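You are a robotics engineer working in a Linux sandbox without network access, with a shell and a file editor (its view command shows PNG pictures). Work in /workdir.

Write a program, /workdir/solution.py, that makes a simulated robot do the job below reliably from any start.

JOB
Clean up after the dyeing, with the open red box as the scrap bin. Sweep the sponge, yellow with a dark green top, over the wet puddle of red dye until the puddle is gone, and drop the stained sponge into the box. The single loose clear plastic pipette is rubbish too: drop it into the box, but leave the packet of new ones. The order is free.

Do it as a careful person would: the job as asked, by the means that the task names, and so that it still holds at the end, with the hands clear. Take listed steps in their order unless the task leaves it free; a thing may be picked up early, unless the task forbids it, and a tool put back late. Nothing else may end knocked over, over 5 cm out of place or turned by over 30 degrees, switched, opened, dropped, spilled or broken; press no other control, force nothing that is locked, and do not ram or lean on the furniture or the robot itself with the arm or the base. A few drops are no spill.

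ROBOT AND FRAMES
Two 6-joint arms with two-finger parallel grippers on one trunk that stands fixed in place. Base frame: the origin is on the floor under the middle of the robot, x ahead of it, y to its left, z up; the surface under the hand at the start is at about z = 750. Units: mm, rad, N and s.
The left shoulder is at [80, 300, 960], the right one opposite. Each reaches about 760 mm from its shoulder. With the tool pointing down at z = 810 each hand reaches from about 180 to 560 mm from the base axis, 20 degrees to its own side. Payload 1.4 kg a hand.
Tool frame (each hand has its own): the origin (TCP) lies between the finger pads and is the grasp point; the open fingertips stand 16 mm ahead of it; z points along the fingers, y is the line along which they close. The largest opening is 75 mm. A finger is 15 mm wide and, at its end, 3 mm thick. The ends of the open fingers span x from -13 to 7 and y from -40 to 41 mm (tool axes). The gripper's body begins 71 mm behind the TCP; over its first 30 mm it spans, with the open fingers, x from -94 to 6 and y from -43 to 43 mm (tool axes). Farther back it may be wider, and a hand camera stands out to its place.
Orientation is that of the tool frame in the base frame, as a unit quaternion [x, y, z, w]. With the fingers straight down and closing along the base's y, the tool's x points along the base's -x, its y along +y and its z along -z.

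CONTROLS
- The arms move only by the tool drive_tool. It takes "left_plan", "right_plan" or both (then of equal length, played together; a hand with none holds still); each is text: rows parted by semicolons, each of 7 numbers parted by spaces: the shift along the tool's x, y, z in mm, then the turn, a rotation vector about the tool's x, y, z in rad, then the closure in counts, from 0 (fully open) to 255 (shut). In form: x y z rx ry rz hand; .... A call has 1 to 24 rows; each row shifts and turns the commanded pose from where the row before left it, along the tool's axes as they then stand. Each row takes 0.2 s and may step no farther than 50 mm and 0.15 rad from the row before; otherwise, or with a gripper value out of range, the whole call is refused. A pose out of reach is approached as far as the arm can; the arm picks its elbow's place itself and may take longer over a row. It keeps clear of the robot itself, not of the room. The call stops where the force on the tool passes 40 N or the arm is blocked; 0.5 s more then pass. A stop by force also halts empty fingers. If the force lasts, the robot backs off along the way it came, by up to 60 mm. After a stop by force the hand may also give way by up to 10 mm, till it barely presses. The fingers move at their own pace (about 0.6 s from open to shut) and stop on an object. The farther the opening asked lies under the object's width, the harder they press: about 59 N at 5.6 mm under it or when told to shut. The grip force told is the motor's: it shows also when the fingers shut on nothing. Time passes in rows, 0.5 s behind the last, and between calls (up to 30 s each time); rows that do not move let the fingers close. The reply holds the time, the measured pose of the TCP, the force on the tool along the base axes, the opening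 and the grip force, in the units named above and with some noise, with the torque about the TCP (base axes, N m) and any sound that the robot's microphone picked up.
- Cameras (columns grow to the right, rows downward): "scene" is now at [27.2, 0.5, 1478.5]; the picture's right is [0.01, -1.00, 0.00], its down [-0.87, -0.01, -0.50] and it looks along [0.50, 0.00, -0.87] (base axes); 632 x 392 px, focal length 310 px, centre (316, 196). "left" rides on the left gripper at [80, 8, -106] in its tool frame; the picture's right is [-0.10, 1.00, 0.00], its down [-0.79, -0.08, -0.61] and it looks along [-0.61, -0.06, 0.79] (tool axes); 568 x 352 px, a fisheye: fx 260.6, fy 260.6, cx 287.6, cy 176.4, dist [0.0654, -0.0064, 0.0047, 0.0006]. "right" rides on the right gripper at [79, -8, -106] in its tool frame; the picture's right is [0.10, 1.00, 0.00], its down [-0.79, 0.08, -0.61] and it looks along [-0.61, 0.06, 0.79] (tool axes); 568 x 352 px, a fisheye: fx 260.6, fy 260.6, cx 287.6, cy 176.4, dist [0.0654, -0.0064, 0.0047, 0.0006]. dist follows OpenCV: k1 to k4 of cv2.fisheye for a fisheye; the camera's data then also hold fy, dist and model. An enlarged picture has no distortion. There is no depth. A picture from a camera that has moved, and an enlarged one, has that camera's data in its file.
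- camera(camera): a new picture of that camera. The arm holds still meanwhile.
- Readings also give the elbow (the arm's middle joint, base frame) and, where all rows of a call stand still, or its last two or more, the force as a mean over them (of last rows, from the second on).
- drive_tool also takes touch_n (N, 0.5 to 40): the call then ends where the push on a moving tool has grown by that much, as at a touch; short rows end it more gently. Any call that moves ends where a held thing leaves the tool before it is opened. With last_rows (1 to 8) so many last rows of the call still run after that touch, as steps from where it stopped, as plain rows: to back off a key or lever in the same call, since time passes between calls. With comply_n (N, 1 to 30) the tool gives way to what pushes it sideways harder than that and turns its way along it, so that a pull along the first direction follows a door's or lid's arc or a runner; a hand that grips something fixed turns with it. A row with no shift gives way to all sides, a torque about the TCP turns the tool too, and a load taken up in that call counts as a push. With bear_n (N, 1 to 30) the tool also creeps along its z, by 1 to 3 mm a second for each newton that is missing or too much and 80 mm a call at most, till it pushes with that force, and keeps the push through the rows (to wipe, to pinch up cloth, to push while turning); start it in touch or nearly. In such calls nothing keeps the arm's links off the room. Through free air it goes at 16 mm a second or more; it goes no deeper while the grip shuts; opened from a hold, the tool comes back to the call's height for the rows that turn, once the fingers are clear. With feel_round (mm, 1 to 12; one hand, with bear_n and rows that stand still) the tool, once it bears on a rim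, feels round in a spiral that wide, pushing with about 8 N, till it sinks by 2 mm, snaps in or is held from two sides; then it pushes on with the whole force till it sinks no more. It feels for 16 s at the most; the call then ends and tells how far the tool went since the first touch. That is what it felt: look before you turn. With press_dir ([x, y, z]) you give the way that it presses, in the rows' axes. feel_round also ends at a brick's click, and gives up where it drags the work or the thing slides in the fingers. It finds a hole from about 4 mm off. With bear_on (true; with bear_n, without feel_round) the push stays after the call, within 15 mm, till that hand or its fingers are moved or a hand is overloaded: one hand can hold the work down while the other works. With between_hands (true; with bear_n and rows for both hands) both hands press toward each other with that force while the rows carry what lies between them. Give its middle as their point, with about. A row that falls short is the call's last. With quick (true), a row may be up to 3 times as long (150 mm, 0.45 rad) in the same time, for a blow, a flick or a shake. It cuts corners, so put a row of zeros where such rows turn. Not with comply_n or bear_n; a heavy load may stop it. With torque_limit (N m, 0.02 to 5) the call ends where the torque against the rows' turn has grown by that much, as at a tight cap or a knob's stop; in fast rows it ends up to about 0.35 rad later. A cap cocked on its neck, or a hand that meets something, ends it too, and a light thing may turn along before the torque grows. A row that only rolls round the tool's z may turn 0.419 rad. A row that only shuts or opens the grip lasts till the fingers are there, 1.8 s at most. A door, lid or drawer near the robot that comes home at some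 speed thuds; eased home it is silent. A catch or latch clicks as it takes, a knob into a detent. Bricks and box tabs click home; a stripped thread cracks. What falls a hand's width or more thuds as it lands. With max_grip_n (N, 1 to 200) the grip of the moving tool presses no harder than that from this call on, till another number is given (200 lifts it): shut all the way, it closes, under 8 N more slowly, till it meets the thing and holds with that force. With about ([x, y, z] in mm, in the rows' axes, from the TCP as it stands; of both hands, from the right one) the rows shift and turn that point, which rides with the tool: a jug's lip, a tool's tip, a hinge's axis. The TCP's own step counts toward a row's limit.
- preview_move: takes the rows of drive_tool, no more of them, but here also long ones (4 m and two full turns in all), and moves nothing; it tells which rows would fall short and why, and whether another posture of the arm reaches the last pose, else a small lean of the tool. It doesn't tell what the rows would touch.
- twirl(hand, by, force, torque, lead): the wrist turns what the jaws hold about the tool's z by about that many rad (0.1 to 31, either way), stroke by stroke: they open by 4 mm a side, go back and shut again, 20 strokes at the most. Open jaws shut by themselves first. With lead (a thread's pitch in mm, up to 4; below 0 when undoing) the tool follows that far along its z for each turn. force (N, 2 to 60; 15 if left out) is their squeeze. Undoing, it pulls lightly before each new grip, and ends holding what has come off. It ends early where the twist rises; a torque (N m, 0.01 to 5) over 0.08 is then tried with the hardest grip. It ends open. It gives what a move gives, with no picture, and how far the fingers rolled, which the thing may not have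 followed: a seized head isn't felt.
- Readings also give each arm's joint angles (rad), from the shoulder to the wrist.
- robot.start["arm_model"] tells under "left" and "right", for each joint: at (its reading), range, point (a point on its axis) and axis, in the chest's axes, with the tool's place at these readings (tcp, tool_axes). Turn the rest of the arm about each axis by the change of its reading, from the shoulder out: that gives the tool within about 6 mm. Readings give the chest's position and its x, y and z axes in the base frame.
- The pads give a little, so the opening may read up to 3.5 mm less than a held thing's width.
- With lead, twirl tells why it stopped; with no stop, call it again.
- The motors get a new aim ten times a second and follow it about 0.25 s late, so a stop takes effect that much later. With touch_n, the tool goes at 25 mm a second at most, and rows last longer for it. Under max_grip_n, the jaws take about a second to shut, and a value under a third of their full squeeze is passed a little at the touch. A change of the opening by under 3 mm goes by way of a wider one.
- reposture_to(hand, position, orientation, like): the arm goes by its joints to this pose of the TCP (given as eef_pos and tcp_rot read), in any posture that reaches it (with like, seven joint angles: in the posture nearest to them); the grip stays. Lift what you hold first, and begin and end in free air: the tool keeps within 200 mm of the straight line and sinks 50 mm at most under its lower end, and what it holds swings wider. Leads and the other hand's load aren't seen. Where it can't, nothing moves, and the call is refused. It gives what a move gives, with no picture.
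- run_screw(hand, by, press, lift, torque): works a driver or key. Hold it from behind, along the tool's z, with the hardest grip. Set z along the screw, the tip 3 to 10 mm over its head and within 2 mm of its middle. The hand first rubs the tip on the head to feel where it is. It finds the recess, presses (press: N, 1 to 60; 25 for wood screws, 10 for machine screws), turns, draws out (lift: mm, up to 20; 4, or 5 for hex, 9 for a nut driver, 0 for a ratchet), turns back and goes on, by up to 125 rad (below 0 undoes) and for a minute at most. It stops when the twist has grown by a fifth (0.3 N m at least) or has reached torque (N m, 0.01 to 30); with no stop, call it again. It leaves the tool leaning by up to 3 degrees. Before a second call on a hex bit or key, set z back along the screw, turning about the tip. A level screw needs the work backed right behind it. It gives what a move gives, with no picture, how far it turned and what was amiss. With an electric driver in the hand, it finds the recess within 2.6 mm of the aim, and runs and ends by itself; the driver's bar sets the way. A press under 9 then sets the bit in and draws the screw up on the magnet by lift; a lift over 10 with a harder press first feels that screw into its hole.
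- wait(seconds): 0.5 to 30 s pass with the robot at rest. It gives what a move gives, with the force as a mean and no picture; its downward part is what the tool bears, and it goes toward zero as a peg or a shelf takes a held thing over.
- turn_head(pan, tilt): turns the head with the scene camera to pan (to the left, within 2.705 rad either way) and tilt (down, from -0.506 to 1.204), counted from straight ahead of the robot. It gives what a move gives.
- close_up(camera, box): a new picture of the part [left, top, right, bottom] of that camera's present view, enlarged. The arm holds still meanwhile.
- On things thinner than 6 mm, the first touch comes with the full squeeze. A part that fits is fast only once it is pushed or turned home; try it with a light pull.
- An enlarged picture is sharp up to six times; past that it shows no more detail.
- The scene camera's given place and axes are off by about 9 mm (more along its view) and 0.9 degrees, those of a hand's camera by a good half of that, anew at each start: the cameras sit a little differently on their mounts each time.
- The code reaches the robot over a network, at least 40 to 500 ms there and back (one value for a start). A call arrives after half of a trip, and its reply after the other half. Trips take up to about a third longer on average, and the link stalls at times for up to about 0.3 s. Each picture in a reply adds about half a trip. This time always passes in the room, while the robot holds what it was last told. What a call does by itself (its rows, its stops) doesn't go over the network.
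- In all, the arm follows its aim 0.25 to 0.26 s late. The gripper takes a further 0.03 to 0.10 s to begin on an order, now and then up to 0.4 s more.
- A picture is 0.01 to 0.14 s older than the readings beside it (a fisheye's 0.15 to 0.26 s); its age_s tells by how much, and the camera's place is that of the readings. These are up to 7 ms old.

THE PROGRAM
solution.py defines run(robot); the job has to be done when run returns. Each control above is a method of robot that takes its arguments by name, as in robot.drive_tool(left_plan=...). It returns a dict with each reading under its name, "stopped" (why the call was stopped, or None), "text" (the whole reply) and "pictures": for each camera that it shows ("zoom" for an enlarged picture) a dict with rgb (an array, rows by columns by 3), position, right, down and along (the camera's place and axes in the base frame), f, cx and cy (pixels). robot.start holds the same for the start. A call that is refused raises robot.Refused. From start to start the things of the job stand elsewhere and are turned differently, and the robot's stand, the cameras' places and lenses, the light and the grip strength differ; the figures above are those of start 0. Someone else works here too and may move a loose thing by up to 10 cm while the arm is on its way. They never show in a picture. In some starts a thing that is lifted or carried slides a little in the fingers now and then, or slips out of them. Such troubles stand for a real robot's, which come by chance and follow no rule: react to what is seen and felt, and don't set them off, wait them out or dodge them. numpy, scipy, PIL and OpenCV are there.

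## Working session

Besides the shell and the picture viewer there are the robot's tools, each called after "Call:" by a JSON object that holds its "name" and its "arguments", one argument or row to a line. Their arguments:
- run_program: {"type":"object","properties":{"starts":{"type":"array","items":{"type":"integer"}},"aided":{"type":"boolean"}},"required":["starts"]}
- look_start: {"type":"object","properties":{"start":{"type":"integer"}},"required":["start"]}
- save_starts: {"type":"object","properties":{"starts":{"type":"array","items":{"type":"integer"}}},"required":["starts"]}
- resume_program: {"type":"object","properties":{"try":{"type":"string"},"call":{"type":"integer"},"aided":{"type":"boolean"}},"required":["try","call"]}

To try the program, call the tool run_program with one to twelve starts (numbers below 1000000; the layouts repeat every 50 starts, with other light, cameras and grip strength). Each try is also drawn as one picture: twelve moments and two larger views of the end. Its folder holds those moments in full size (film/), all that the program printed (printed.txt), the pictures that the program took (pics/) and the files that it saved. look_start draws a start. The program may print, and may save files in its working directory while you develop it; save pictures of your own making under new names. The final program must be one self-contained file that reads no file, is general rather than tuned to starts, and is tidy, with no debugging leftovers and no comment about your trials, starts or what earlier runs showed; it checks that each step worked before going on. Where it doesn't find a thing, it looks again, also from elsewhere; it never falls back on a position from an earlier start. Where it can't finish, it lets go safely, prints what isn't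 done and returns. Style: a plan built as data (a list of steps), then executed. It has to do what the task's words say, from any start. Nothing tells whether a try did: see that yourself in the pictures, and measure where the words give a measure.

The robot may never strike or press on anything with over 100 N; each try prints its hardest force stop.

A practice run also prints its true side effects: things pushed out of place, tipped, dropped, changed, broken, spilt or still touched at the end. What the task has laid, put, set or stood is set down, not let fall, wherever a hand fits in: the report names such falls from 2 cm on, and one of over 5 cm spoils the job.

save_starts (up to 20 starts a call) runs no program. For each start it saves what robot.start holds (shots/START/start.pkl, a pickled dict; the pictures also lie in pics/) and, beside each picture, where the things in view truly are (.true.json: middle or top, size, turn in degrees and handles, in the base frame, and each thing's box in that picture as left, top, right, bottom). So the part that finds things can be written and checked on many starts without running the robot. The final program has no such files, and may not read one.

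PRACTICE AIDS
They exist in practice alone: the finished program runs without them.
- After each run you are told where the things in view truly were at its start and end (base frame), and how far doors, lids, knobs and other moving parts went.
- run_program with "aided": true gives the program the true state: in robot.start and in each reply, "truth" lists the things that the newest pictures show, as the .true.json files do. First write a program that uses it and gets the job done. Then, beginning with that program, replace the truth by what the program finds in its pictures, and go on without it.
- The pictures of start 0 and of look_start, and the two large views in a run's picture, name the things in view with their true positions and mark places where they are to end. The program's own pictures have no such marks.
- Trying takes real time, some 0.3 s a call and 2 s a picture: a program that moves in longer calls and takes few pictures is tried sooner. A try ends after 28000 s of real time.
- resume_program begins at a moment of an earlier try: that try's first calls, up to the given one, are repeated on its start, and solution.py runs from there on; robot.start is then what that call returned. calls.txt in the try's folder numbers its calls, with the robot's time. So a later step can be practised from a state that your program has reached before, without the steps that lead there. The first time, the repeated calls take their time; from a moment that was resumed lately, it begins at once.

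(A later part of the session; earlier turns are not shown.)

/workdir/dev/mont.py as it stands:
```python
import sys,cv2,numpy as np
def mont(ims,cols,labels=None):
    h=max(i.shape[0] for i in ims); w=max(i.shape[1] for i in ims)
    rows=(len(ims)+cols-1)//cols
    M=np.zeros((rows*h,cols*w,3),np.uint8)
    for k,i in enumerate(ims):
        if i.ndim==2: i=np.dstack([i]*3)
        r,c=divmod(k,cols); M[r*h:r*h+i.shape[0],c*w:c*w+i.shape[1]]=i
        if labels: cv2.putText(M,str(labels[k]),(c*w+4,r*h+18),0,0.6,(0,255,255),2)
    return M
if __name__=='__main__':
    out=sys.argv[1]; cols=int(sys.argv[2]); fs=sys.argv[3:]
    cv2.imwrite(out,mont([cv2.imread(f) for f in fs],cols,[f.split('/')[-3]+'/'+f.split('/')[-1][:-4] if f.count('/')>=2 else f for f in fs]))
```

View /workdir/dev/out/a.png

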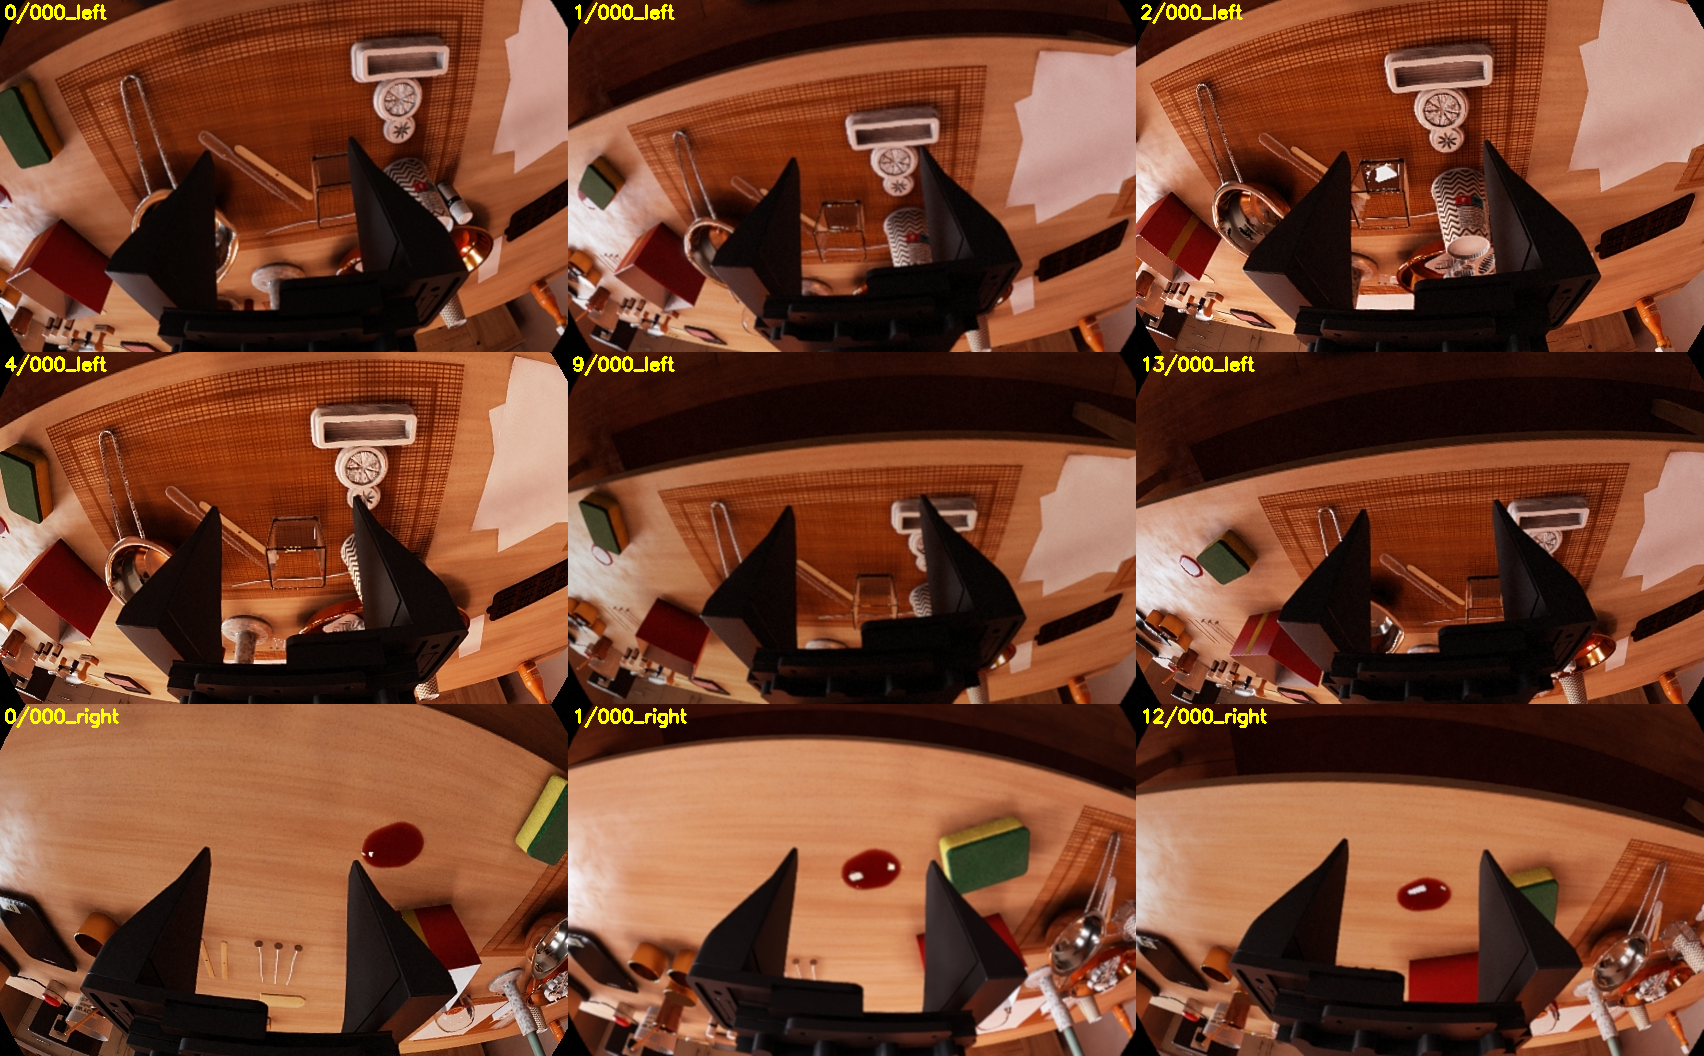

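```bash
cd /workdir; cat > dev/kin.py <<'E'
import numpy as np, pickle
from scipy.spatial.transform import Rotation as Rot
from scipy.optimize import least_squares
class Kin:
    def __init__(s,start,side):
        m=start['arm_model'][side]
        s.at=np.array(m['at']); s.rng=np.array(m['range']); s.pt=np.array(m['point']); s.ax=np.array(m['axis'])
        s.tcp=np.array(m['tcp']); s.R0=np.array(m['tool_axes']).T
        s.c=np.array(start['chest position']); s.idx=[0,1,3,4,5,6]
    def fk(s,q,pts=False):
        R=np.eye(3); t=np.zeros(3); P=[]
        for j in s.idx:
            P.append(R@s.pt[j]+t+s.c)
            Rj=Rot.from_rotvec(s.ax[j]/np.linalg.norm(s.ax[j])*(q[j]-s.at[j])).as_matrix()
            t=t+R@(s.pt[j]-Rj@s.pt[j]); R=R@Rj
        if pts: return P
        return R@s.tcp+t+s.c, R@s.R0
    def ik(s,p,R,q0=None):
        q=np.array(s.at if q0 is None else q0,float)
        def f(x):
            q[s.idx]=x; pp,RR=s.fk(q)
            return np.r_[pp-p,200*Rot.from_matrix(RR@R.T).as_rotvec()]
        r=least_squares(f,q[s.idx],bounds=(s.rng[s.idx,0],s.rng[s.idx,1]))
        q[s.idx]=r.x
        return q,np.linalg.norm(r.fun)
D=np.diag([-1.,1,-1])
def ori(yaw,lean=0,leandir=0):
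    ax=np.array([np.sin(leandir),-np.cos(leandir),0])
    return Rot.from_rotvec(ax*lean).as_matrix()@Rot.from_euler('z',yaw).as_matrix()@D
E
cd dev; python3 - <<'E'
from kin import *
d=pickle.load(open('../shots/0/start.pkl','rb'))
K=Kin(d,'right')
print(K.fk(K.at)); print(Rot.from_quat(d['right_tcp_rot']).as_matrix())
for z in (765,800,850,880,920):
  row=[]
  for lean in (0,10,20,30,40,50,60,70,80,90):
    best=0
    for r in range(440,800,5):
        q,e=K.ik(np.array([60+r,-300,z]),ori(0,np.radians(lean)))
        if e<0.5: best=r
        elif best: break
    row.append(best)
  print(z,row)
for yaw in (30,60,90):
    best=0
    for r in range(440,800,5):
        q,e=K.ik(np.array([60+r,-300,765]),ori(np.radians(yaw)))
        if e<0.5: best=r
    print(yaw,best)
for z in (765,850,900,950,1000):
    ok=[r for r in range(100,600,20) if K.ik(np.array([60+r,-300,z]),ori(0))[1]<0.5]
    print(z,ok)
E
```

```text
(array([ 396.9, -299.4,  884.4]), array([[-1.000e+00, -9.900e-03, -3.000e-04],
       [-9.900e-03,  9.999e-01, -5.300e-03],
       [ 4.000e-04, -5.300e-03, -1.000e+00]]))
[[-9.99950002e-01 -9.99966001e-03  2.99989800e-05]
 [-9.99966001e-03  9.99932002e-01 -5.99979601e-03]
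 [ 2.99989800e-05 -5.99979601e-03 -9.99982001e-01]]
765 [490, 530, 575, 615, 655, 690, 720, 740, 750, 750]
800 [485, 525, 570, 610, 650, 690, 720, 745, 760, 760]
850 [475, 515, 560, 600, 645, 685, 720, 745, 760, 770]
880 [460, 505, 550, 595, 640, 680, 715, 745, 765, 775]
920 [440, 490, 535, 580, 625, 670, 705, 740, 760, 775]
30 495
60 510
90 530
765 [100, 120, 140, 160, 180, 200, 220, 240, 260, 280, 300, 320, 340, 360, 380, 400, 420, 440, 460, 480]
850 [100, 120, 140, 160, 180, 200, 220, 240, 260, 280, 300, 320, 340, 360, 380, 400, 420, 440, 460]
900 [100, 120, 140, 160, 180, 200, 220, 240, 260, 280, 300, 320, 340, 360, 380, 400, 420, 440]
950 [100, 120, 140, 160, 180, 200, 220, 240, 260, 280, 300, 320, 340, 360, 380, 400]
1000 [100, 120, 140, 160, 180, 200, 220, 240, 260, 280, 300, 320, 340]
```

```bash
cd /workdir; cat > solution.py <<'E'
import numpy as np, pickle, time
def run(robot):
    def show(tag, r):
        print('---', tag, list(r.get('pictures', {})), r['stopped'])
        print(r['text'])
        print([k for k in r])
    print(dir(robot))
    r = robot.turn_head(pan=0.0, tilt=0.98); show('head', r)
    r = robot.drive_tool(right_plan="0 0 0 0 0 0 0"); show('zero', r)
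    r = robot.drive_tool(right_plan="0 0 0 0 0 0 0"); show('zero', r)
    r = robot.drive_tool(right_plan="0 0 -30 0 0 0 0"); show('up', r)
    r = robot.drive_tool(right_plan="0 0 30 0 0 0 0"); show('down', r)
    r = robot.drive_tool(right_plan="0 0 -30 0 0 0 0"); show('up', r)
    r = robot.drive_tool(right_plan="0 0 30 0 0 0 0"); show('down', r)
    r = robot.drive_tool(right_plan="0 0 -30 0 0 0 0"); show('up', r)
    r = robot.drive_tool(right_plan="0 0 30 0 0 0 255; 0 0 0 0 0 0 255"); show('down', r)
    r = robot.wait(seconds=1); show('wait', r)
    r = robot.camera(camera='right'); show('cam', r)
    r = robot.preview_move(right_plan="-300 0 0 0 0 0 0"); show('prev', r)
    r = robot.close_up(camera='scene', box=[170, 140, 290, 230]); show('zoom', r)
    print({k: (v if k != 'rgb' else v.shape) for k, v in r['pictures']['zoom'].items()})
    r = robot.close_up(camera='left', box=[180, 110, 340, 220]); show('zoom', r)
    print({k: (v if k != 'rgb' else v.shape) for k, v in r['pictures']['zoom'].items()})
    r = robot.close_up(camera='scene', box=[280, 110, 440, 270]); show('zoom', r)
    print({k: (v if k != 'rgb' else v.shape) for k, v in r['pictures']['zoom'].items()})
    print(r.get('truth'))
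    open('test.txt','w').write('hi')
E
```

```text
(no output)
```

Call:
{"name": "run_program", "arguments": {
  "starts": [0],
  "aided": true
}}

```text
start 0: the program ran to its end; ended at 10 s after 15 calls; force stops 0; side effects: none; picture: runs/003_start0/film.png
truly, at the start (base frame, mm): sponge middle [357.0, 10.0, 766.0]; gift box middle [591.0, -107.0, 798.0], turned 106.0 degrees; pipette middle [494.0, 262.0, 758.0], turned 33.0 degrees; place mat middle [477.0, 299.0, 751.0], turned -90.0 degrees; square glass middle [510.0, 351.0, 780.0], turned -93.0 degrees; wooden wick holder middle [498.0, 285.0, 752.0], turned 38.0 degrees; spice mould middle [425.0, 425.0, 760.0], turned -90.0 degrees; melting pot middle [488.0, 168.0, 773.0], turned -89.0 degrees; paper cup middle [542.0, 439.0, 796.0], turned 108.0 degrees; long candle wick middle [582.0, 334.0, 757.0], turned -85.0 degrees; fragrance bottle cap middle [567.0, 504.0, 806.0], turned -98.0 degrees; fragrance bottle middle [567.0, 504.0, 780.0], turned -98.0 degrees; short candle wick middle [680.0, -305.0, 756.0], turned 6.0 degrees; short candle wick middle [680.0, -280.0, 756.0], turned 3.0 degrees; short candle wick middle [680.0, -254.0, 756.0], turned 0.0 degrees; taper candle middle [713.0, 247.0, 962.0], turned -90.0 degrees
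truly, at the end (base frame, mm): sponge middle [357.0, 10.0, 766.0]; gift box middle [591.0, -107.0, 798.0], turned 106.0 degrees; pipette middle [494.0, 262.0, 758.0], turned 33.0 degrees; place mat middle [477.0, 299.0, 751.0], turned -90.0 degrees; square glass middle [510.0, 351.0, 780.0], turned -93.0 degrees; wooden wick holder middle [498.0, 285.0, 752.0], turned 38.0 degrees; spice mould middle [425.0, 425.0, 760.0], turned -90.0 degrees; melting pot middle [488.0, 168.0, 773.0], turned -89.0 degrees; paper cup middle [542.0, 439.0, 796.0], turned 108.0 degrees; long candle wick middle [582.0, 334.0, 757.0], turned -85.0 degrees; fragrance bottle cap middle [567.0, 504.0, 806.0], turned -98.0 degrees; fragrance bottle middle [567.0, 504.0, 780.0], turned -98.0 degrees; short candle wick middle [680.0, -305.0, 756.0], turned 6.0 degrees; short candle wick middle [680.0, -280.0, 756.0], turned 3.0 degrees; short candle wick middle [680.0, -254.0, 756.0], turned 0.0 degrees; taper candle middle [713.0, 247.0, 962.0], turned -90.0 degrees
'along': array([ 5.590e-01, -7.000e-04, -8.292e-01]), 'f': 760.8, 'cx': 208.2, 'cy': 210.7, 'age_s': 0.031, 'rgb': (392, 632, 3)}
[{'name': 'sponge', 'centre': [357.0, 10.0, 766.0], 'corners': [[404.0, 37.0, 753.0], [314.0, 43.0, 753.0], [310.0, -17.0, 767.0], [400.0, -23.0, 779.0]], 'top_z': 782.0}, {'name': 'gift box', 'centre': [591.0, -107.0, 798.0], 'size': [131.0, 131.0, 97.0], 'yaw': 106.0, 'tilt': 0, 'foot_top_z': [750.0, 847.0]}, {'name': 'pipette', 'centre': [494.0, 262.0, 758.0], 'size': [158.0, 12.0, 13.0], 'yaw': 33.0, 'tilt': 0, 'foot_top_z': [751.0, 765.0]}, {'name': 'place mat', 'centre': [477.0, 299.0, 751.0], 'size': [450.0, 300.0, 1.0], 'yaw': -90.0, 'tilt': 0, 'foot_top_z': [750.0, 751.0]}, {'name': 'square glass',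 'centre': [510.0, 351.0, 780.0], 'size': [59.0, 59.0, 58.0], 'yaw': -93.0, 'tilt': 0, 'foot_top_z': [751.0, 809.0]}, {'name': 'wooden wick holder', 'centre': [498.0, 285.0, 752.0], 'size': [116.0, 10.0, 2.0], 'yaw': 38.0, 'tilt': 0, 'foot_top_z': [751.0, 753.0]}, {'name': 'spice mould', 'centre': [425.0, 425.0, 760.0], 'size': [98.0, 113.0, 18.0], 'yaw': -90.0, 'tilt': 0, 'foot_top_z': [751.0, 769.0]}, {'name': 'melting pot', 'centre': [488.0, 168.0, 773.0], 'size': [134.0, 277.0, 59.0], 'yaw': -89.0, 'tilt': 17, 'foot_top_z': [705.0, 841.0], 'handles': [[414.0, 167.0, 771.0]]}, {'name': 'paper cup', 'centre': [542.0, 439.0, 796.0], 'size': [67.0, 67.0, 89.0], 'yaw': 108.0, 'tilt': 180, 'foot_top_z': [751.0, 841.0]}, {'name': 'long candle wick', 'centre': [582.0, 334.0, 757.0], 'size': [165.0, 12.0, 12.0], 'yaw': -85.0, 'tilt': 0, 'foot_top_z': [751.0, 763.0]}, {'name': 'fragrance bottle cap', 'centre': [567.0, 504.0, 806.0], 'size': [21.0, 21.0, 18.0], 'yaw': -98.0, 'tilt': 0, 'foot_top_z': [798.0, 815.0]}, {'name': 'fragrance bottle', 'centre': [567.0, 504.0, 780.0], 'size': [24.0, 24.0, 58.0], 'yaw': -98.0, 'tilt': 0, 'foot_top_z': [751.0, 809.0]}, {'name': 'short candle wick', 'centre': [680.0, -305.0, 756.0], 'size': [120.0, 12.0, 12.0], 'yaw': 6.0, 'tilt': 0, 'foot_top_z': [750.0, 762.0]}, {'name': 'short candle wick', 'centre': [680.0, -280.0, 756.0], 'size': [120.0, 12.0, 12.0], 'yaw': 3.0, 'tilt': 0, 'foot_top_z': [750.0, 762.0]}, {'name': 'short candle wick', 'centre': [680.0, -254.0, 756.0], 'size': [120.0, 12.0, 12.0], 'yaw': 0.0, 'tilt': 0, 'foot_top_z': [750.0, 762.0]}, {'name': 'taper candle', 'centre': [713.0, 247.0, 962.0], 'size': [21.0, 21.0, 199.0], 'yaw': -90.0, 'tilt': 0, 'foot_top_z': [862.0, 1061.0]}]
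```

```bash
cd /workdir; ls -R runs/003_start0 | head -70; cat runs/003_start0/calls.txt; grep -v "^left_\|^chest\|elbow\|^\['" runs/003_start0/printed.txt | cut -c1-600 | head -150
```

```text
runs/003_start0:
calls.txt
film
film.png
pics
printed.txt
solution.py
test.txt

runs/003_start0/film:
00_0s.png
01_0s.png
02_0s.png
03_6s.png
04_6s.png
05_6s.png
06_6s.png
07_6s.png
08_6s.png
09_10s.png
10_10s.png
11_10s.png

runs/003_start0/pics:
000_left.json
000_left.png
000_right.json
000_right.png
000_scene.json
000_scene.png
012_right.json
012_right.png
014_zoom.json
014_zoom.png
015_zoom.json
015_zoom.png
016_zoom.json
016_zoom.png
1 1.1 s turn_head
2 1.9 s drive_tool
3 2.6 s drive_tool
4 3.4 s drive_tool
5 4.1 s drive_tool
6 4.9 s drive_tool
7 5.7 s drive_tool
8 6.4 s drive_tool
9 7.9 s drive_tool
10 9.4 s wait
11 9.5 s camera
12 9.6 s preview_move
13 9.6 s close_up
14 9.7 s close_up
15 9.8 s close_up
--- head [] None
time: 1.1
right_eef_pos: [397.1, -299.4, 884.3]
right_tcp_rot: [-0.005, 1.0, -0.003, 0.0]
right_contact_force: [-0.4, 0.1, -0.2]
right_ft_torque: [0.01, 0.0, -0.02]
right_finger_gap: 75.2
right_finger_force: 0.1
right_joint angles: [0.005, 0.468, 0.0, 1.628, 1.045, 1.576, -0.005]
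head pan, tilt: [-0.002, 0.977]
--- zero [] None
time: 1.9
right_eef_pos: [397.1, -299.4, 884.3]
right_tcp_rot: [-0.005, 1.0, -0.003, 0.0]
right_contact_force: [0.3, -0.8, 0.3]
right_mean force: [-0.21, -0.06, -0.13]
right_ft_torque: [-0.01, 0.01, 0.02]
right_finger_gap: 75.2
right_finger_force: 0.0
right_joint angles: [0.005, 0.468, 0.0, 1.628, 1.045, 1.576, -0.005]
right joints allow a turn about the tool's z of: [2.094, -2.094]
head pan, tilt: [-0.002, 0.977]
--- zero [] None
time: 2.6
right_eef_pos: [397.1, -299.4, 884.3]
right_tcp_rot: [-0.005, 1.0, -0.003, 0.0]
right_contact_force: [0.2, 1.0, 0.3]
right_mean force: [-0.17, 0.18, 0.66]
right_ft_torque: [-0.01, 0.02, -0.01]
right_finger_gap: 75.2
right_finger_force: 0.1
right_joint angles: [0.005, 0.468, 0.0, 1.628, 1.045, 1.576, -0.005]
right joints allow a turn about the tool's z of: [2.094, -2.094]
head pan, tilt: [-0.002, 0.977]
--- up [] None
time: 3.4
right_eef_pos: [395.0, -299.3, 908.5]
right_tcp_rot: [-0.005, 1.0, -0.003, -0.009]
right_contact_force: [-0.5, -0.8, -3.2]
right_ft_torque: [0.01, 0.01, 0.03]
right_finger_gap: 75.2
right_finger_force: 0.1
right_joint angles: [0.005, 0.452, 0.0, 1.555, 1.15, 1.576, -0.005]
right joints allow a turn about the tool's z of: [2.094, -2.094]
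head pan, tilt: [-0.002, 0.977]
--- down [] None
time: 4.1
right_eef_pos: [400.1, -299.0, 889.8]
right_tcp_rot: [-0.005, 1.0, -0.003, 0.009]
right_contact_force: [0.5, -0.2, 2.5]
right_ft_torque: [0.01, 0.07, 0.0]
right_finger_gap: 75.2
right_finger_force: 0.0
right_joint angles: [0.005, 0.457, 0.0, 1.62, 1.047, 1.576, -0.005]
right joints allow a turn about the tool's z of: [2.094, -2.094]
head pan, tilt: [-0.002, 0.977]
--- up [] None
time: 4.9
right_eef_pos: [395.0, -299.2, 908.4]
right_tcp_rot: [-0.005, 1.0, -0.003, -0.009]
right_contact_force: [-1.4, 0.1, -2.8]
right_ft_torque: [0.02, -0.05, -0.02]
right_finger_gap: 75.2
right_finger_force: 0.1
right_joint angles: [0.005, 0.456, 0.0, 1.553, 1.152, 1.576, -0.005]
right joints allow a turn about the tool's z of: [2.094, -2.094]
head pan, tilt: [-0.002, 0.977]
--- down [] None
time: 5.7
right_eef_pos: [399.8, -299.2, 888.5]
right_tcp_rot: [-0.005, 1.0, -0.003, 0.008]
right_contact_force: [0.4, -0.7, 2.3]
right_ft_torque: [-0.02, 0.02, 0.0]
right_finger_gap: 75.2
right_finger_force: 0.0
right_joint angles: [0.005, 0.459, 0.0, 1.621, 1.045, 1.576, -0.005]
right joints allow a turn about the tool's z of: [2.094, -2.094]
head pan, tilt: [-0.002, 0.977]
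--- up [] None
time: 6.4
right_eef_pos: [393.8, -299.4, 907.3]
right_tcp_rot: [-0.005, 1.0, -0.003, -0.011]
right_contact_force: [1.1, 0.2, -3.3]
right_ft_torque: [0.02, -0.07, -0.02]
right_finger_gap: 75.2
right_finger_force: 0.1
right_joint angles: [0.005, 0.454, 0.0, 1.559, 1.15, 1.576, -0.005]
right joints allow a turn about the tool's z of: [2.094, -2.094]
head pan, tilt: [-0.002, 0.977]
--- down [] None
time: 7.9
right_eef_pos: [398.8, -299.2, 887.7]
right_tcp_rot: [-0.005, 1.0, -0.002, 0.006]
right_contact_force: [-0.1, 0.5, 0.5]
right_ft_torque: [0.02, 0.01, 0.03]
right_finger_gap: 0.0
right_finger_force: 45.5
right_joint angles: [0.005, 0.459, 0.0, 1.625, 1.045, 1.576, -0.005]
right joints allow a turn about the tool's z of: [2.094, -2.094]
head pan, tilt: [-0.002, 0.977]
--- wait [] None
time: 9.4
right_eef_pos: [398.7, -299.2, 887.6]
right_tcp_rot: [-0.005, 1.0, -0.002, 0.006]
right_contact_force: [0.6, -0.4, -0.1]
right_mean force: [-0.17, 0.06, 1.25]
right_ft_torque: [0.01, -0.01, -0.01]
right_finger_gap: 0.0
right_finger_force: 45.6
right_joint angles: [0.005, 0.461, 0.0, 1.625, 1.045, 1.576, -0.005]
head pan, tilt: [-0.002, 0.977]
--- cam ['right'] None
taken
--- prev [] None
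right hand would fall short: row 1 (row 1: joint 4 at its end (1 is at the shoulder); short by 175.0 mm and 0.0 rad; no clear posture reaches the last pose from here)
--- zoom ['zoom'] None
4.36 times; it has an f, cx and cy of its own
{'position': array([ 3.2200e+01, -1.0000e-01,  1.4837e+03]), 'right': array([-0.0013, -1.    ,  0.    ]), 'down': array([-0.8292,  0.0011, -0.559 ]), 'along': array([ 5.590e-01, -7.000e-04, -8.292e-01]), 'f': 1352.6, 'cx': 690.6, 'cy': 243.9, 'age_s': 0.036, 'rgb': (392, 632, 3)}
--- zoom ['zoom'] None
3.36 times; it has an f, cx and cy of its own
{'position': array([318.2, 306.6, 990.3]), 'right': array([0.1077, 0.9942, 0.0091]), 'down': array([ 0.783 , -0.0904,  0.6155]), 'along': array([ 0.6127, -0.0592, -0.7881]), 'f': 876.5, 'cx': 386.4, 'cy': 325.7, 'age_s': 0.201, 'rgb': (568, 568, 3)}
--- zoom ['zoom'] None
2.45 times; it has an f, cx and cy of its own
{'position': array([ 3.2200e+01, -1.0000e-01,  1.4837e+03]), 'right': array([-0.0013, -1.    ,  0.    ]), 'down': array([-0.8292,  0.0011, -0.559 ]), 'along': array([ 5.590e-01, -7.000e-04, -8.292e-01]), 'f': 760.8, 'cx': 208.2, 'cy': 210.7, 'age_s': 0.031, 'rgb': (392, 632, 3)}
[{'name': 'sponge', 'centre': [357.0, 10.0, 766.0], 'corners': [[404.0, 37.0, 753.0], [314.0, 43.0, 753.0], [310.0, -17.0, 767.0], [400.0, -23.0, 779.0]], 'top_z': 782.0}, {'name': 'gift box', 'centre': [591.0, -107.0, 798.0], 'size': [131.0, 131.0, 97.0], 'yaw': 106.0, 'tilt': 0, 'foot_top_z': [750.0, 847.0]}, {'name': 'pipette', 'centre': [494.0, 262.0, 758.0], 'size': [158.0, 12.0, 13.0], 'yaw': 33.0, 'tilt': 0, 'foot_top_z': [751.0, 765.0]}, {'name': 'place mat', 'centre': [477.0, 299.0, 751.0], 'size': [450.0, 300.0, 1.0], 'yaw': -90.0, 'tilt': 0, 'foot_top_z': [750.0, 751.0]}, {'name': '
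```

```bash
cd /workdir; P=runs/003_start0/pics; python3 dev/mont.py dev/out/a.png 2 $P/014_zoom.png $P/016_zoom.png $P/015_zoom.png $P/012_right.png
```

```text
(no output)
```

View /workdir/dev/out/a.png

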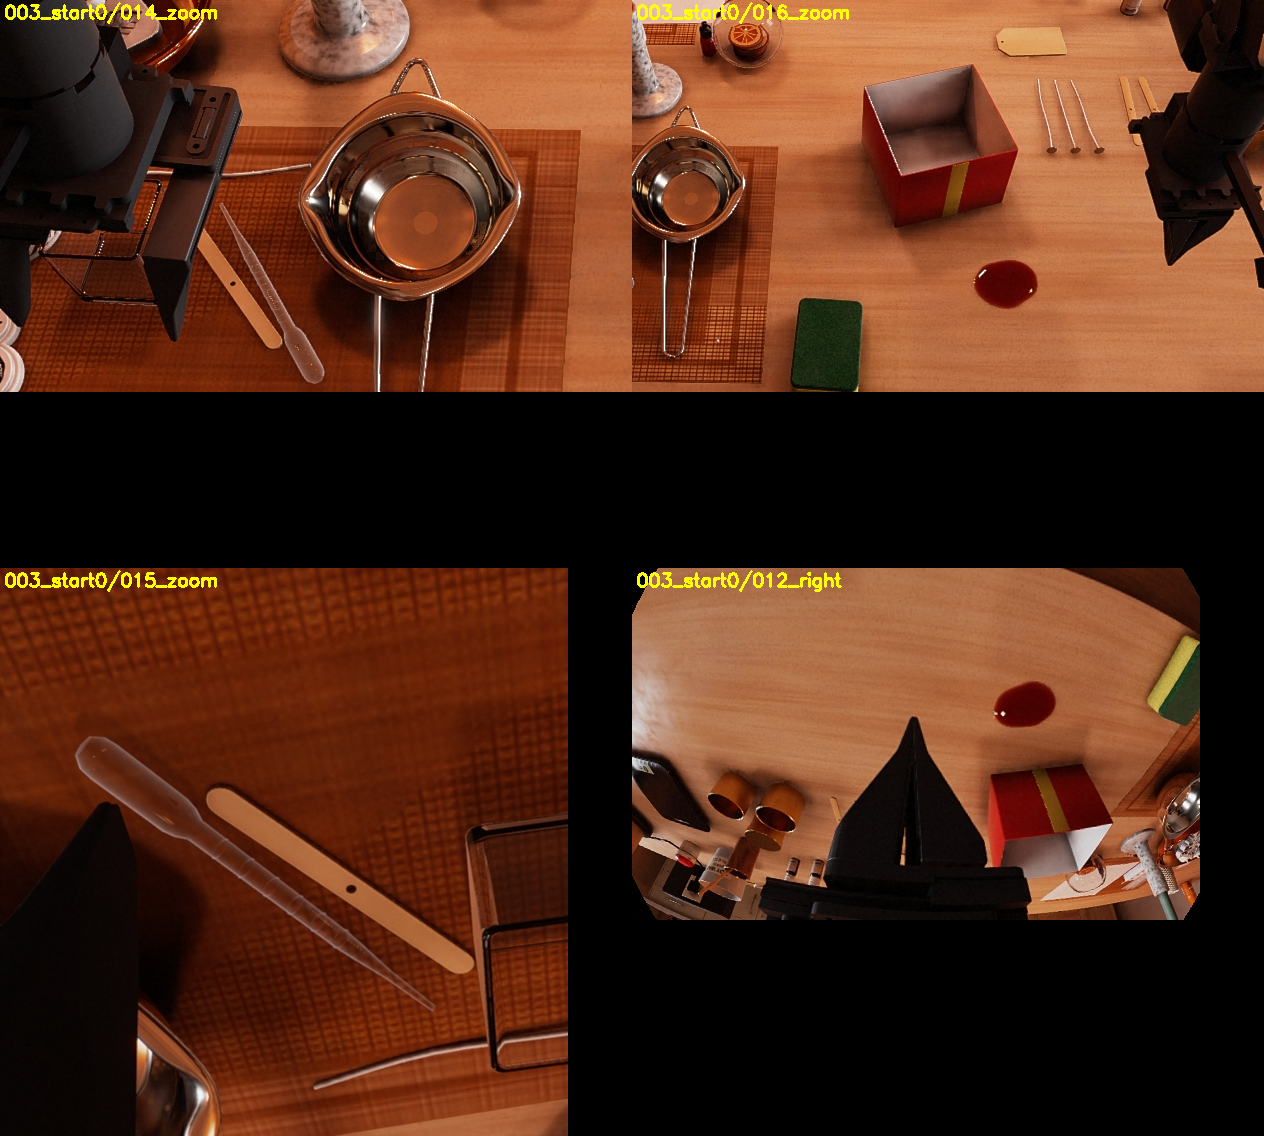

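```bash
cd /workdir; cat > dev/lib0.py <<'E'
import numpy as np, cv2
from scipy.spatial.transform import Rotation as Rot
DOWN = np.diag([-1.0, 1.0, -1.0])
def pose_R(yaw, pitch=0.0, roll=0.0):
    return Rot.from_euler('ZXY', [yaw, roll, -pitch]).as_matrix() @ DOWN
class Hand:
    def __init__(s, robot, side):
        s.robot, s.side, s.grip = robot, side, 0
        s.read(robot.start)
    def read(s, r):
        s.r = r
        s.p = np.array(r[s.side + '_eef_pos'], float)
        s.R = Rot.from_quat(r[s.side + '_tcp_rot']).as_matrix()
        s.gap = r[s.side + '_finger_gap']
        s.force = np.array(r[s.side + '_contact_force'])
    def rows(s, poses, step=35.0):
        p0, R0, out = s.p, s.R, []
        for p1, R1 in poses:
            rv = Rot.from_matrix(R0.T @ R1).as_rotvec()
            n = int(max(1, np.ceil(np.linalg.norm(p1 - p0) / step), np.ceil(np.linalg.norm(rv) / 0.13)))
            for i in range(n):
                Ri = R0 @ Rot.from_rotvec(rv * i / n).as_matrix()
                out.append(np.r_[Ri.T @ (p1 - p0) / n, rv / n])
            p0, R0 = p1, R1
        return out
    def play(s, rows, **kw):
        for i in range(0, len(rows), 24):
            text = '; '.join(' '.join('%.4f' % v for v in r) + ' %d' % s.grip for r in rows[i:i + 24])
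            r = s.robot.drive_tool(**{s.side + '_plan': text}, **kw)
            s.read(r)
            if r['stopped']: return r['stopped']
    def go(s, p, R, tol=None, step=35.0, tries=4, **kw):
        p = np.array(p, float)
        st = s.play(s.rows([(p, R)], step), **kw)
        errs = [np.round(s.p - p, 1).tolist()]
        while tol and not st and tries and np.linalg.norm(s.p - p) > tol:
            tries -= 1
            st = s.play(s.rows([(p, R)], step), **kw)
            errs.append(np.round(s.p - p, 1).tolist())
        print(s.side, 'go', np.round(p), errs, 'rot', np.round(np.degrees(Rot.from_matrix(s.R.T @ R).as_rotvec()), 1), 'F', s.force, st or '')
        return st
    def fingers(s, counts, **kw):
        s.grip = counts
        s.play([np.zeros(6)], **kw)
        print(s.side, 'gap', s.gap, s.r[s.side + '_finger_force'])
def project(pic, P):
    d = np.atleast_2d(P) - pic['position']
    c = np.stack([d @ pic['right'], d @ pic['down'], d @ pic['along']], -1)
    if pic.get('model') == 'fisheye':
        r = np.hypot(c[..., 0], c[..., 1]) + 1e-9; t = np.arctan2(r, c[..., 2]); k = pic['dist']
        sc = t * (1 + k[0] * t**2 + k[1] * t**4 + k[2] * t**6 + k[3] * t**8) / r
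    else: sc = 1 / c[..., 2]
    return np.stack([pic['cx'] + pic['f'] * c[..., 0] * sc, pic['cy'] + pic['f'] * c[..., 1] * sc], -1)
E
cat > dev/wrap.py <<'E'

# ---- development wrapper ----
import pickle as _pk
class _Spy:
    def __init__(s, robot):
        s._r = robot; s.start = robot.start; s.Refused = robot.Refused; s.log = []; s.tag = ''
        s._add('start', {}, robot.start)
    def _add(s, n, kw, r):
        e = {k: v for k, v in r.items() if k != 'pictures'}
        e['pictures'] = {c: {k: (v if k != 'rgb' else cv2.imencode('.png', np.ascontiguousarray(v))[1]) for k, v in p.items()} for c, p in r.get('pictures', {}).items()}
        s.log.append((n, kw, e, s.tag))
    def __getattr__(s, n):
        f = getattr(s._r, n)
        def g(**kw):
            r = f(**kw); s._add(n, kw, r); return r
        return g
_run = run
def run(robot):
    spy = _Spy(robot)
    try: _run(spy)
    finally: _pk.dump(spy.log, open('log.pkl', 'wb'))
E
cat > dev/exp1.py <<'E'
def truth(r, name):
    return [t for t in r['truth'] if t['name'] == name][0]
def zoom(robot, cam, view, P, half):
    c = project(view, P)[0]; h, w = view['rgb'].shape[:2]
    hx, hy = half
    x = np.clip(c[0], hx, w - hx); y = np.clip(c[1], hy, h - hy)
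    return robot.close_up(camera=cam, box=[int(x - hx), int(y - hy), int(x + hx), int(y + hy)])
def run(robot):
    L, R = Hand(robot, 'left'), Hand(robot, 'right')
    robot.turn_head(pan=0.0, tilt=0.95)
    L.go([290, 430, 930], pose_R(0.5)); R.go([290, -430, 930], pose_R(-0.5))
    robot.tag = 'scene'
    r = robot.camera(camera='scene'); view = r['pictures']['scene']
    sp, bx, pp = truth(r, 'sponge'), truth(r, 'gift box'), truth(r, 'pipette')
    f = view['f']
    robot.tag = 'survey'
    zoom(robot, 'scene', view, [540, -120, 750], (f * .42, f * .26))
    robot.tag = 'surveyp'
    zoom(robot, 'scene', view, pp['centre'], (f * .22, f * .137))
    # pipette
    a = np.radians(pp['yaw']); u = np.array([np.cos(a), np.sin(a), 0])
    bulb = np.array(pp['centre']) - 55 * u
    Rg = pose_R(a, np.radians(22))
    L.grip = 150
    L.go(bulb + [0, 0, 140], Rg)
    for h in (110, 60, 35):
        L.go(bulb + [0, 0, h], Rg, tol=1.5)
        robot.tag = 'pip%d' % h
        v = robot.camera(camera='left')['pictures']['left']
        zoom(robot, 'left', v, np.array(pp['centre']) - 20 * u, (110, 110))
    robot.tag = 'piptouch'
    L.go(bulb + [0, 0, -5], Rg, touch_n=4, step=4)
    print(L.r['text']); print('tip', L.p + L.R @ [-3, 0, 16])
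    v = robot.camera(camera='left')['pictures']['left']
    zoom(robot, 'left', v, bulb, (80, 80))
    zoom(robot, 'scene', view, bulb + [0, 0, 50], (f * .16, f * .1))
    L.fingers(255, max_grip_n=15)
    robot.tag = 'pipheld'
    L.go(bulb + [0, 0, 120], Rg)
    print('gap', L.gap)
    v = robot.camera(camera='left')['pictures']['left']
    print(truth(robot.camera(camera='scene'), 'pipette'))
    # sponge
    c = np.array(sp['corners']); e1, e2 = c[1] - c[0], c[2] - c[1]
    e = e1 if np.linalg.norm(e1[:2]) > np.linalg.norm(e2[:2]) else e2
    a = np.arctan2(e[1], e[0]); c = np.array(sp['centre'])
    rad = np.arctan2(c[1] + 300, c[0] - 60)
    a = rad + (a - rad + np.pi / 2) % np.pi - np.pi / 2
    Rg = pose_R(a, np.radians(22))
    R.go(c + [0, 0, 140], Rg)
    for h in (110, 50):
        R.go(c + [0, 0, h], Rg, tol=1.5)
        robot.tag = 'sp%d' % h
        v = robot.camera(camera='right')['pictures']['right']
    R.go(c + [0, 0, 10], Rg, tol=2, step=10)
    robot.tag = 'spdown'
    v = robot.camera(camera='right')['pictures']['right']
    R.fingers(255, max_grip_n=20)
    v = robot.camera(camera='right')['pictures']['right']
    zoom(robot, 'scene', view, c + [0, 0, 50], (f * .2, f * .125))
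    R.go(c + [0, 0, 60], Rg)
    robot.tag = 'spheld'
    v = robot.camera(camera='right')['pictures']['right']
    print('gap', R.gap)
    zoom(robot, 'scene', view, c + [0, 0, 90], (f * .2, f * .125))
E
cat dev/lib0.py dev/exp1.py dev/wrap.py > solution.py
cat > dev/logs.py <<'E'
import pickle,cv2,glob,numpy as np
from mont import mont
def load(path):
    L=pickle.load(open(path+'/log.pkl','rb'))
    for n,kw,e,tag in L:
        for p in e['pictures'].values(): p['rgb']=cv2.imdecode(p['rgb'],1)
    return L
def pics(path):
    return [(i,tag,c,p,e) for i,(n,kw,e,tag) in enumerate(load(path)) for c,p in e['pictures'].items()]
def show(path,out,sel=None,cols=3,scale=1.0):
    P=[x for x in pics(path) if (sel is None and x[0]>0) or (sel is not None and sel(x))]
    M=mont([cv2.resize(x[3]['rgb'][...,::-1],None,fx=scale,fy=scale,interpolation=cv2.INTER_AREA) for x in P],cols,['%d %s'%(x[0],x[1]) for x in P]); cv2.imwrite(out,M)
E
```

```text
(no output)
```

Call:
{"name": "run_program", "arguments": {
  "starts": [0],
  "aided": true
}}

```text
start 0: the program ran to its end; ended at 37 s after 47 calls; force stops 0; side effects: pipette is still touched; sponge is still touched; picture: runs/004_start0/film.png
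truly, at the start (base frame, mm): sponge middle [357.0, 10.0, 766.0]; gift box middle [591.0, -107.0, 798.0], turned 106.0 degrees; pipette middle [494.0, 262.0, 758.0], turned 33.0 degrees; place mat middle [477.0, 299.0, 751.0], turned -90.0 degrees; square glass middle [510.0, 351.0, 780.0], turned -93.0 degrees; wooden wick holder middle [498.0, 285.0, 752.0], turned 38.0 degrees; spice mould middle [425.0, 425.0, 760.0], turned -90.0 degrees; melting pot middle [488.0, 168.0, 773.0], turned -89.0 degrees; paper cup middle [542.0, 439.0, 796.0], turned 108.0 degrees; long candle wick middle [582.0, 334.0, 757.0], turned -85.0 degrees; fragrance bottle cap middle [567.0, 504.0, 806.0], turned -98.0 degrees; fragrance bottle middle [567.0, 504.0, 780.0], turned -98.0 degrees; short candle wick middle [680.0, -305.0, 756.0], turned 6.0 degrees; short candle wick middle [680.0, -280.0, 756.0], turned 3.0 degrees; short candle wick middle [680.0, -254.0, 756.0], turned 0.0 degrees; taper candle middle [713.0, 247.0, 962.0], turned -90.0 degrees
truly, at the end (base frame, mm): sponge middle [352.0, 3.0, 798.0]; gift box middle [591.0, -107.0, 798.0], turned 106.0 degrees; pipette middle [492.0, 262.0, 861.0], turned 31.0 degrees; melting pot middle [488.0, 168.0, 773.0], turned -89.0 degrees; wooden wick holder middle [498.0, 285.0, 752.0], turned 38.0 degrees; place mat middle [477.0, 299.0, 751.0], turned -90.0 degrees; square glass middle [510.0, 351.0, 780.0], turned -93.0 degrees; long candle wick middle [582.0, 334.0, 757.0], turned -85.0 degrees; spice mould middle [425.0, 425.0, 760.0], turned -90.0 degrees; paper cup middle [542.0, 439.0, 796.0], turned 108.0 degrees; taper candle middle [713.0, 247.0, 962.0], turned -90.0 degrees; candlestick middle [713.0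, 247.0, 818.0], turned -60.0 degrees; fragrance bottle cap middle [567.0, 504.0, 806.0], turned -98.0 degrees; fragrance bottle middle [567.0, 504.0, 780.0], turned -98.0 degrees; dye bottle cap middle [787.0, 174.0, 791.0], turned -90.0 degrees; dye bottle middle [787.0, 174.0, 769.0], turned -90.0 degrees
1.1] 
left go [448. 232. 898.] [[-6.0, -1.7, 3.8]] rot [-0.6 -0.5 -0.2] F [-7.7  2.1 -2.4] 
left go [448. 232. 868.] [[3.6, -0.6, 3.8], [-0.7, 0.3, -1.9], [-1.3, -0.4, -2.6], [-1.4, 0.1, -1.8], [-0.7, 0.9, -1.4]] rot [ 0.4 -0.2 -0.2] F [-2.4  0.2 -0.8] 
left go [448. 232. 818.] [[5.4, -1.4, 7.9], [-0.2, -1.2, -0.1]] rot [-0.2  0.2  0.2] F [1.2 0.4 3.1] 
left go [448. 232. 793.] [[-0.7, 0.3, -0.5]] rot [ 0.3 -0.3  0.1] F [-0.5 -0.3  1.7] 
left go [448. 232. 753.] [[0.9, 0.1, 17.1]] rot [ 0.3 -0.2  0.1] F [ 0.4 -0.3  0.1] stopped in row 7 (left hand): the force on the tool changed by as much as was asked; the commanded pose now lies on the row's line, as far along as the tool got
time: 15.8
left_eef_pos: [448.8, 232.1, 770.1]
left_tcp_rot: [-0.28, 0.941, 0.056, 0.181]
left_contact_force: [0.4, -0.3, 0.1]
left_ft_torque: [0.01, -0.01, 0.02]
left_finger_gap: 31.2
left_finger_force: 0.1
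left_joint angles: [0.213, 0.602, 0.0, 1.925, 0.342, 1.841, 0.754]
left_elbow: [225.9, 264.0, 1177.9]
right_eef_pos: [291.4, -431.4, 928.2]
right_tcp_rot: [0.25, 0.968, -0.002, 0.001]
right_contact_force: [0.3, 0.6, -0.1]
right_ft_torque: [0.02, 0.02, 0.02]
right_finger_gap: 75.2
right_finger_force: 0.1
right_joint angles: [-0.515, 0.162, 0.0, 1.857, 1.121, 1.574, -0.009]
right_elbow: [115.0, -331.0, 1220.9]
left joints allow a turn about the tool's z of: [2.967, -1.222]
chest position: [-0.2, 0.1, 960.0]
chest axes: [[1.0, 0.0, 0.0], [0.0, 1.0, 0.0], [0.0, 0.0, 1.0]]
head pan, tilt: [-0.002, 0.949]
stopped in row 7 (left hand): the force on the tool changed by as much as was asked; the commanded pose now lies on the row's line, as far along as the tool got
tip [456.08249671 236.92916808 756.36521288]
left gap 11.6 21.6
left go [448. 232. 878.] [[-2.4, 0.5, -5.6]] rot [ 0.6 -0.6 -0.1] F [-0.5 -0.3 -3.9] 
gap 11.6
{'name': 'pipette', 'centre': [491.0, 262.0, 860.0], 'size': [158.0, 12.0, 13.0], 'yaw': 31.0, 'tilt': 2, 'foot_top_z': [852.0, 867.0]}
right go [357.  10. 906.] [[-1.3, -1.7, 2.2]] rot [0.5 0.  0.1] F [0.9 0.6 1.2] 
right go [357.  10. 876.] [[2.2, 0.5, 3.3], [0.6, 0.2, 0.1]] rot [-0.1  0.1 -0.1] F [0.7 0.5 2. ] 
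right go [357.  10. 816.] [[0.6, 1.4, 0.9], [-1.4, -1.7, -3.4], [-1.6, -0.9, -2.0], [-0.5, 0.1, -0.5]] rot [-0.1 -0.1  0.1] F [-1.1 -1.6 -0.7] 
right go [357.  10. 776.] [[2.1, 3.9, 5.1], [0.0, 0.1, -1.0]] rot [ 0.   0.1 -0. ] F [0.  1.1 1.8] 
right gap 28.0 14.3
right go [357.  10. 826.] [[-4.8, -6.3, -13.7]] rot [-1.3 -1.1  0.3] F [-0.1 -0.2 -3.4] 
gap 24.8
```

```bash
cd /workdir/dev; python3 -c "
from logs import *
show('../runs/004_start0','out/a.png',sel=lambda x:x[0]>0 and not x[1].startswith('sp'),cols=4,scale=0.75)
show('../runs/004_start0','out/b.png',sel=lambda x:x[1].startswith('sp'),cols=3,scale=0.9)
"
```

```text
(no output)
```

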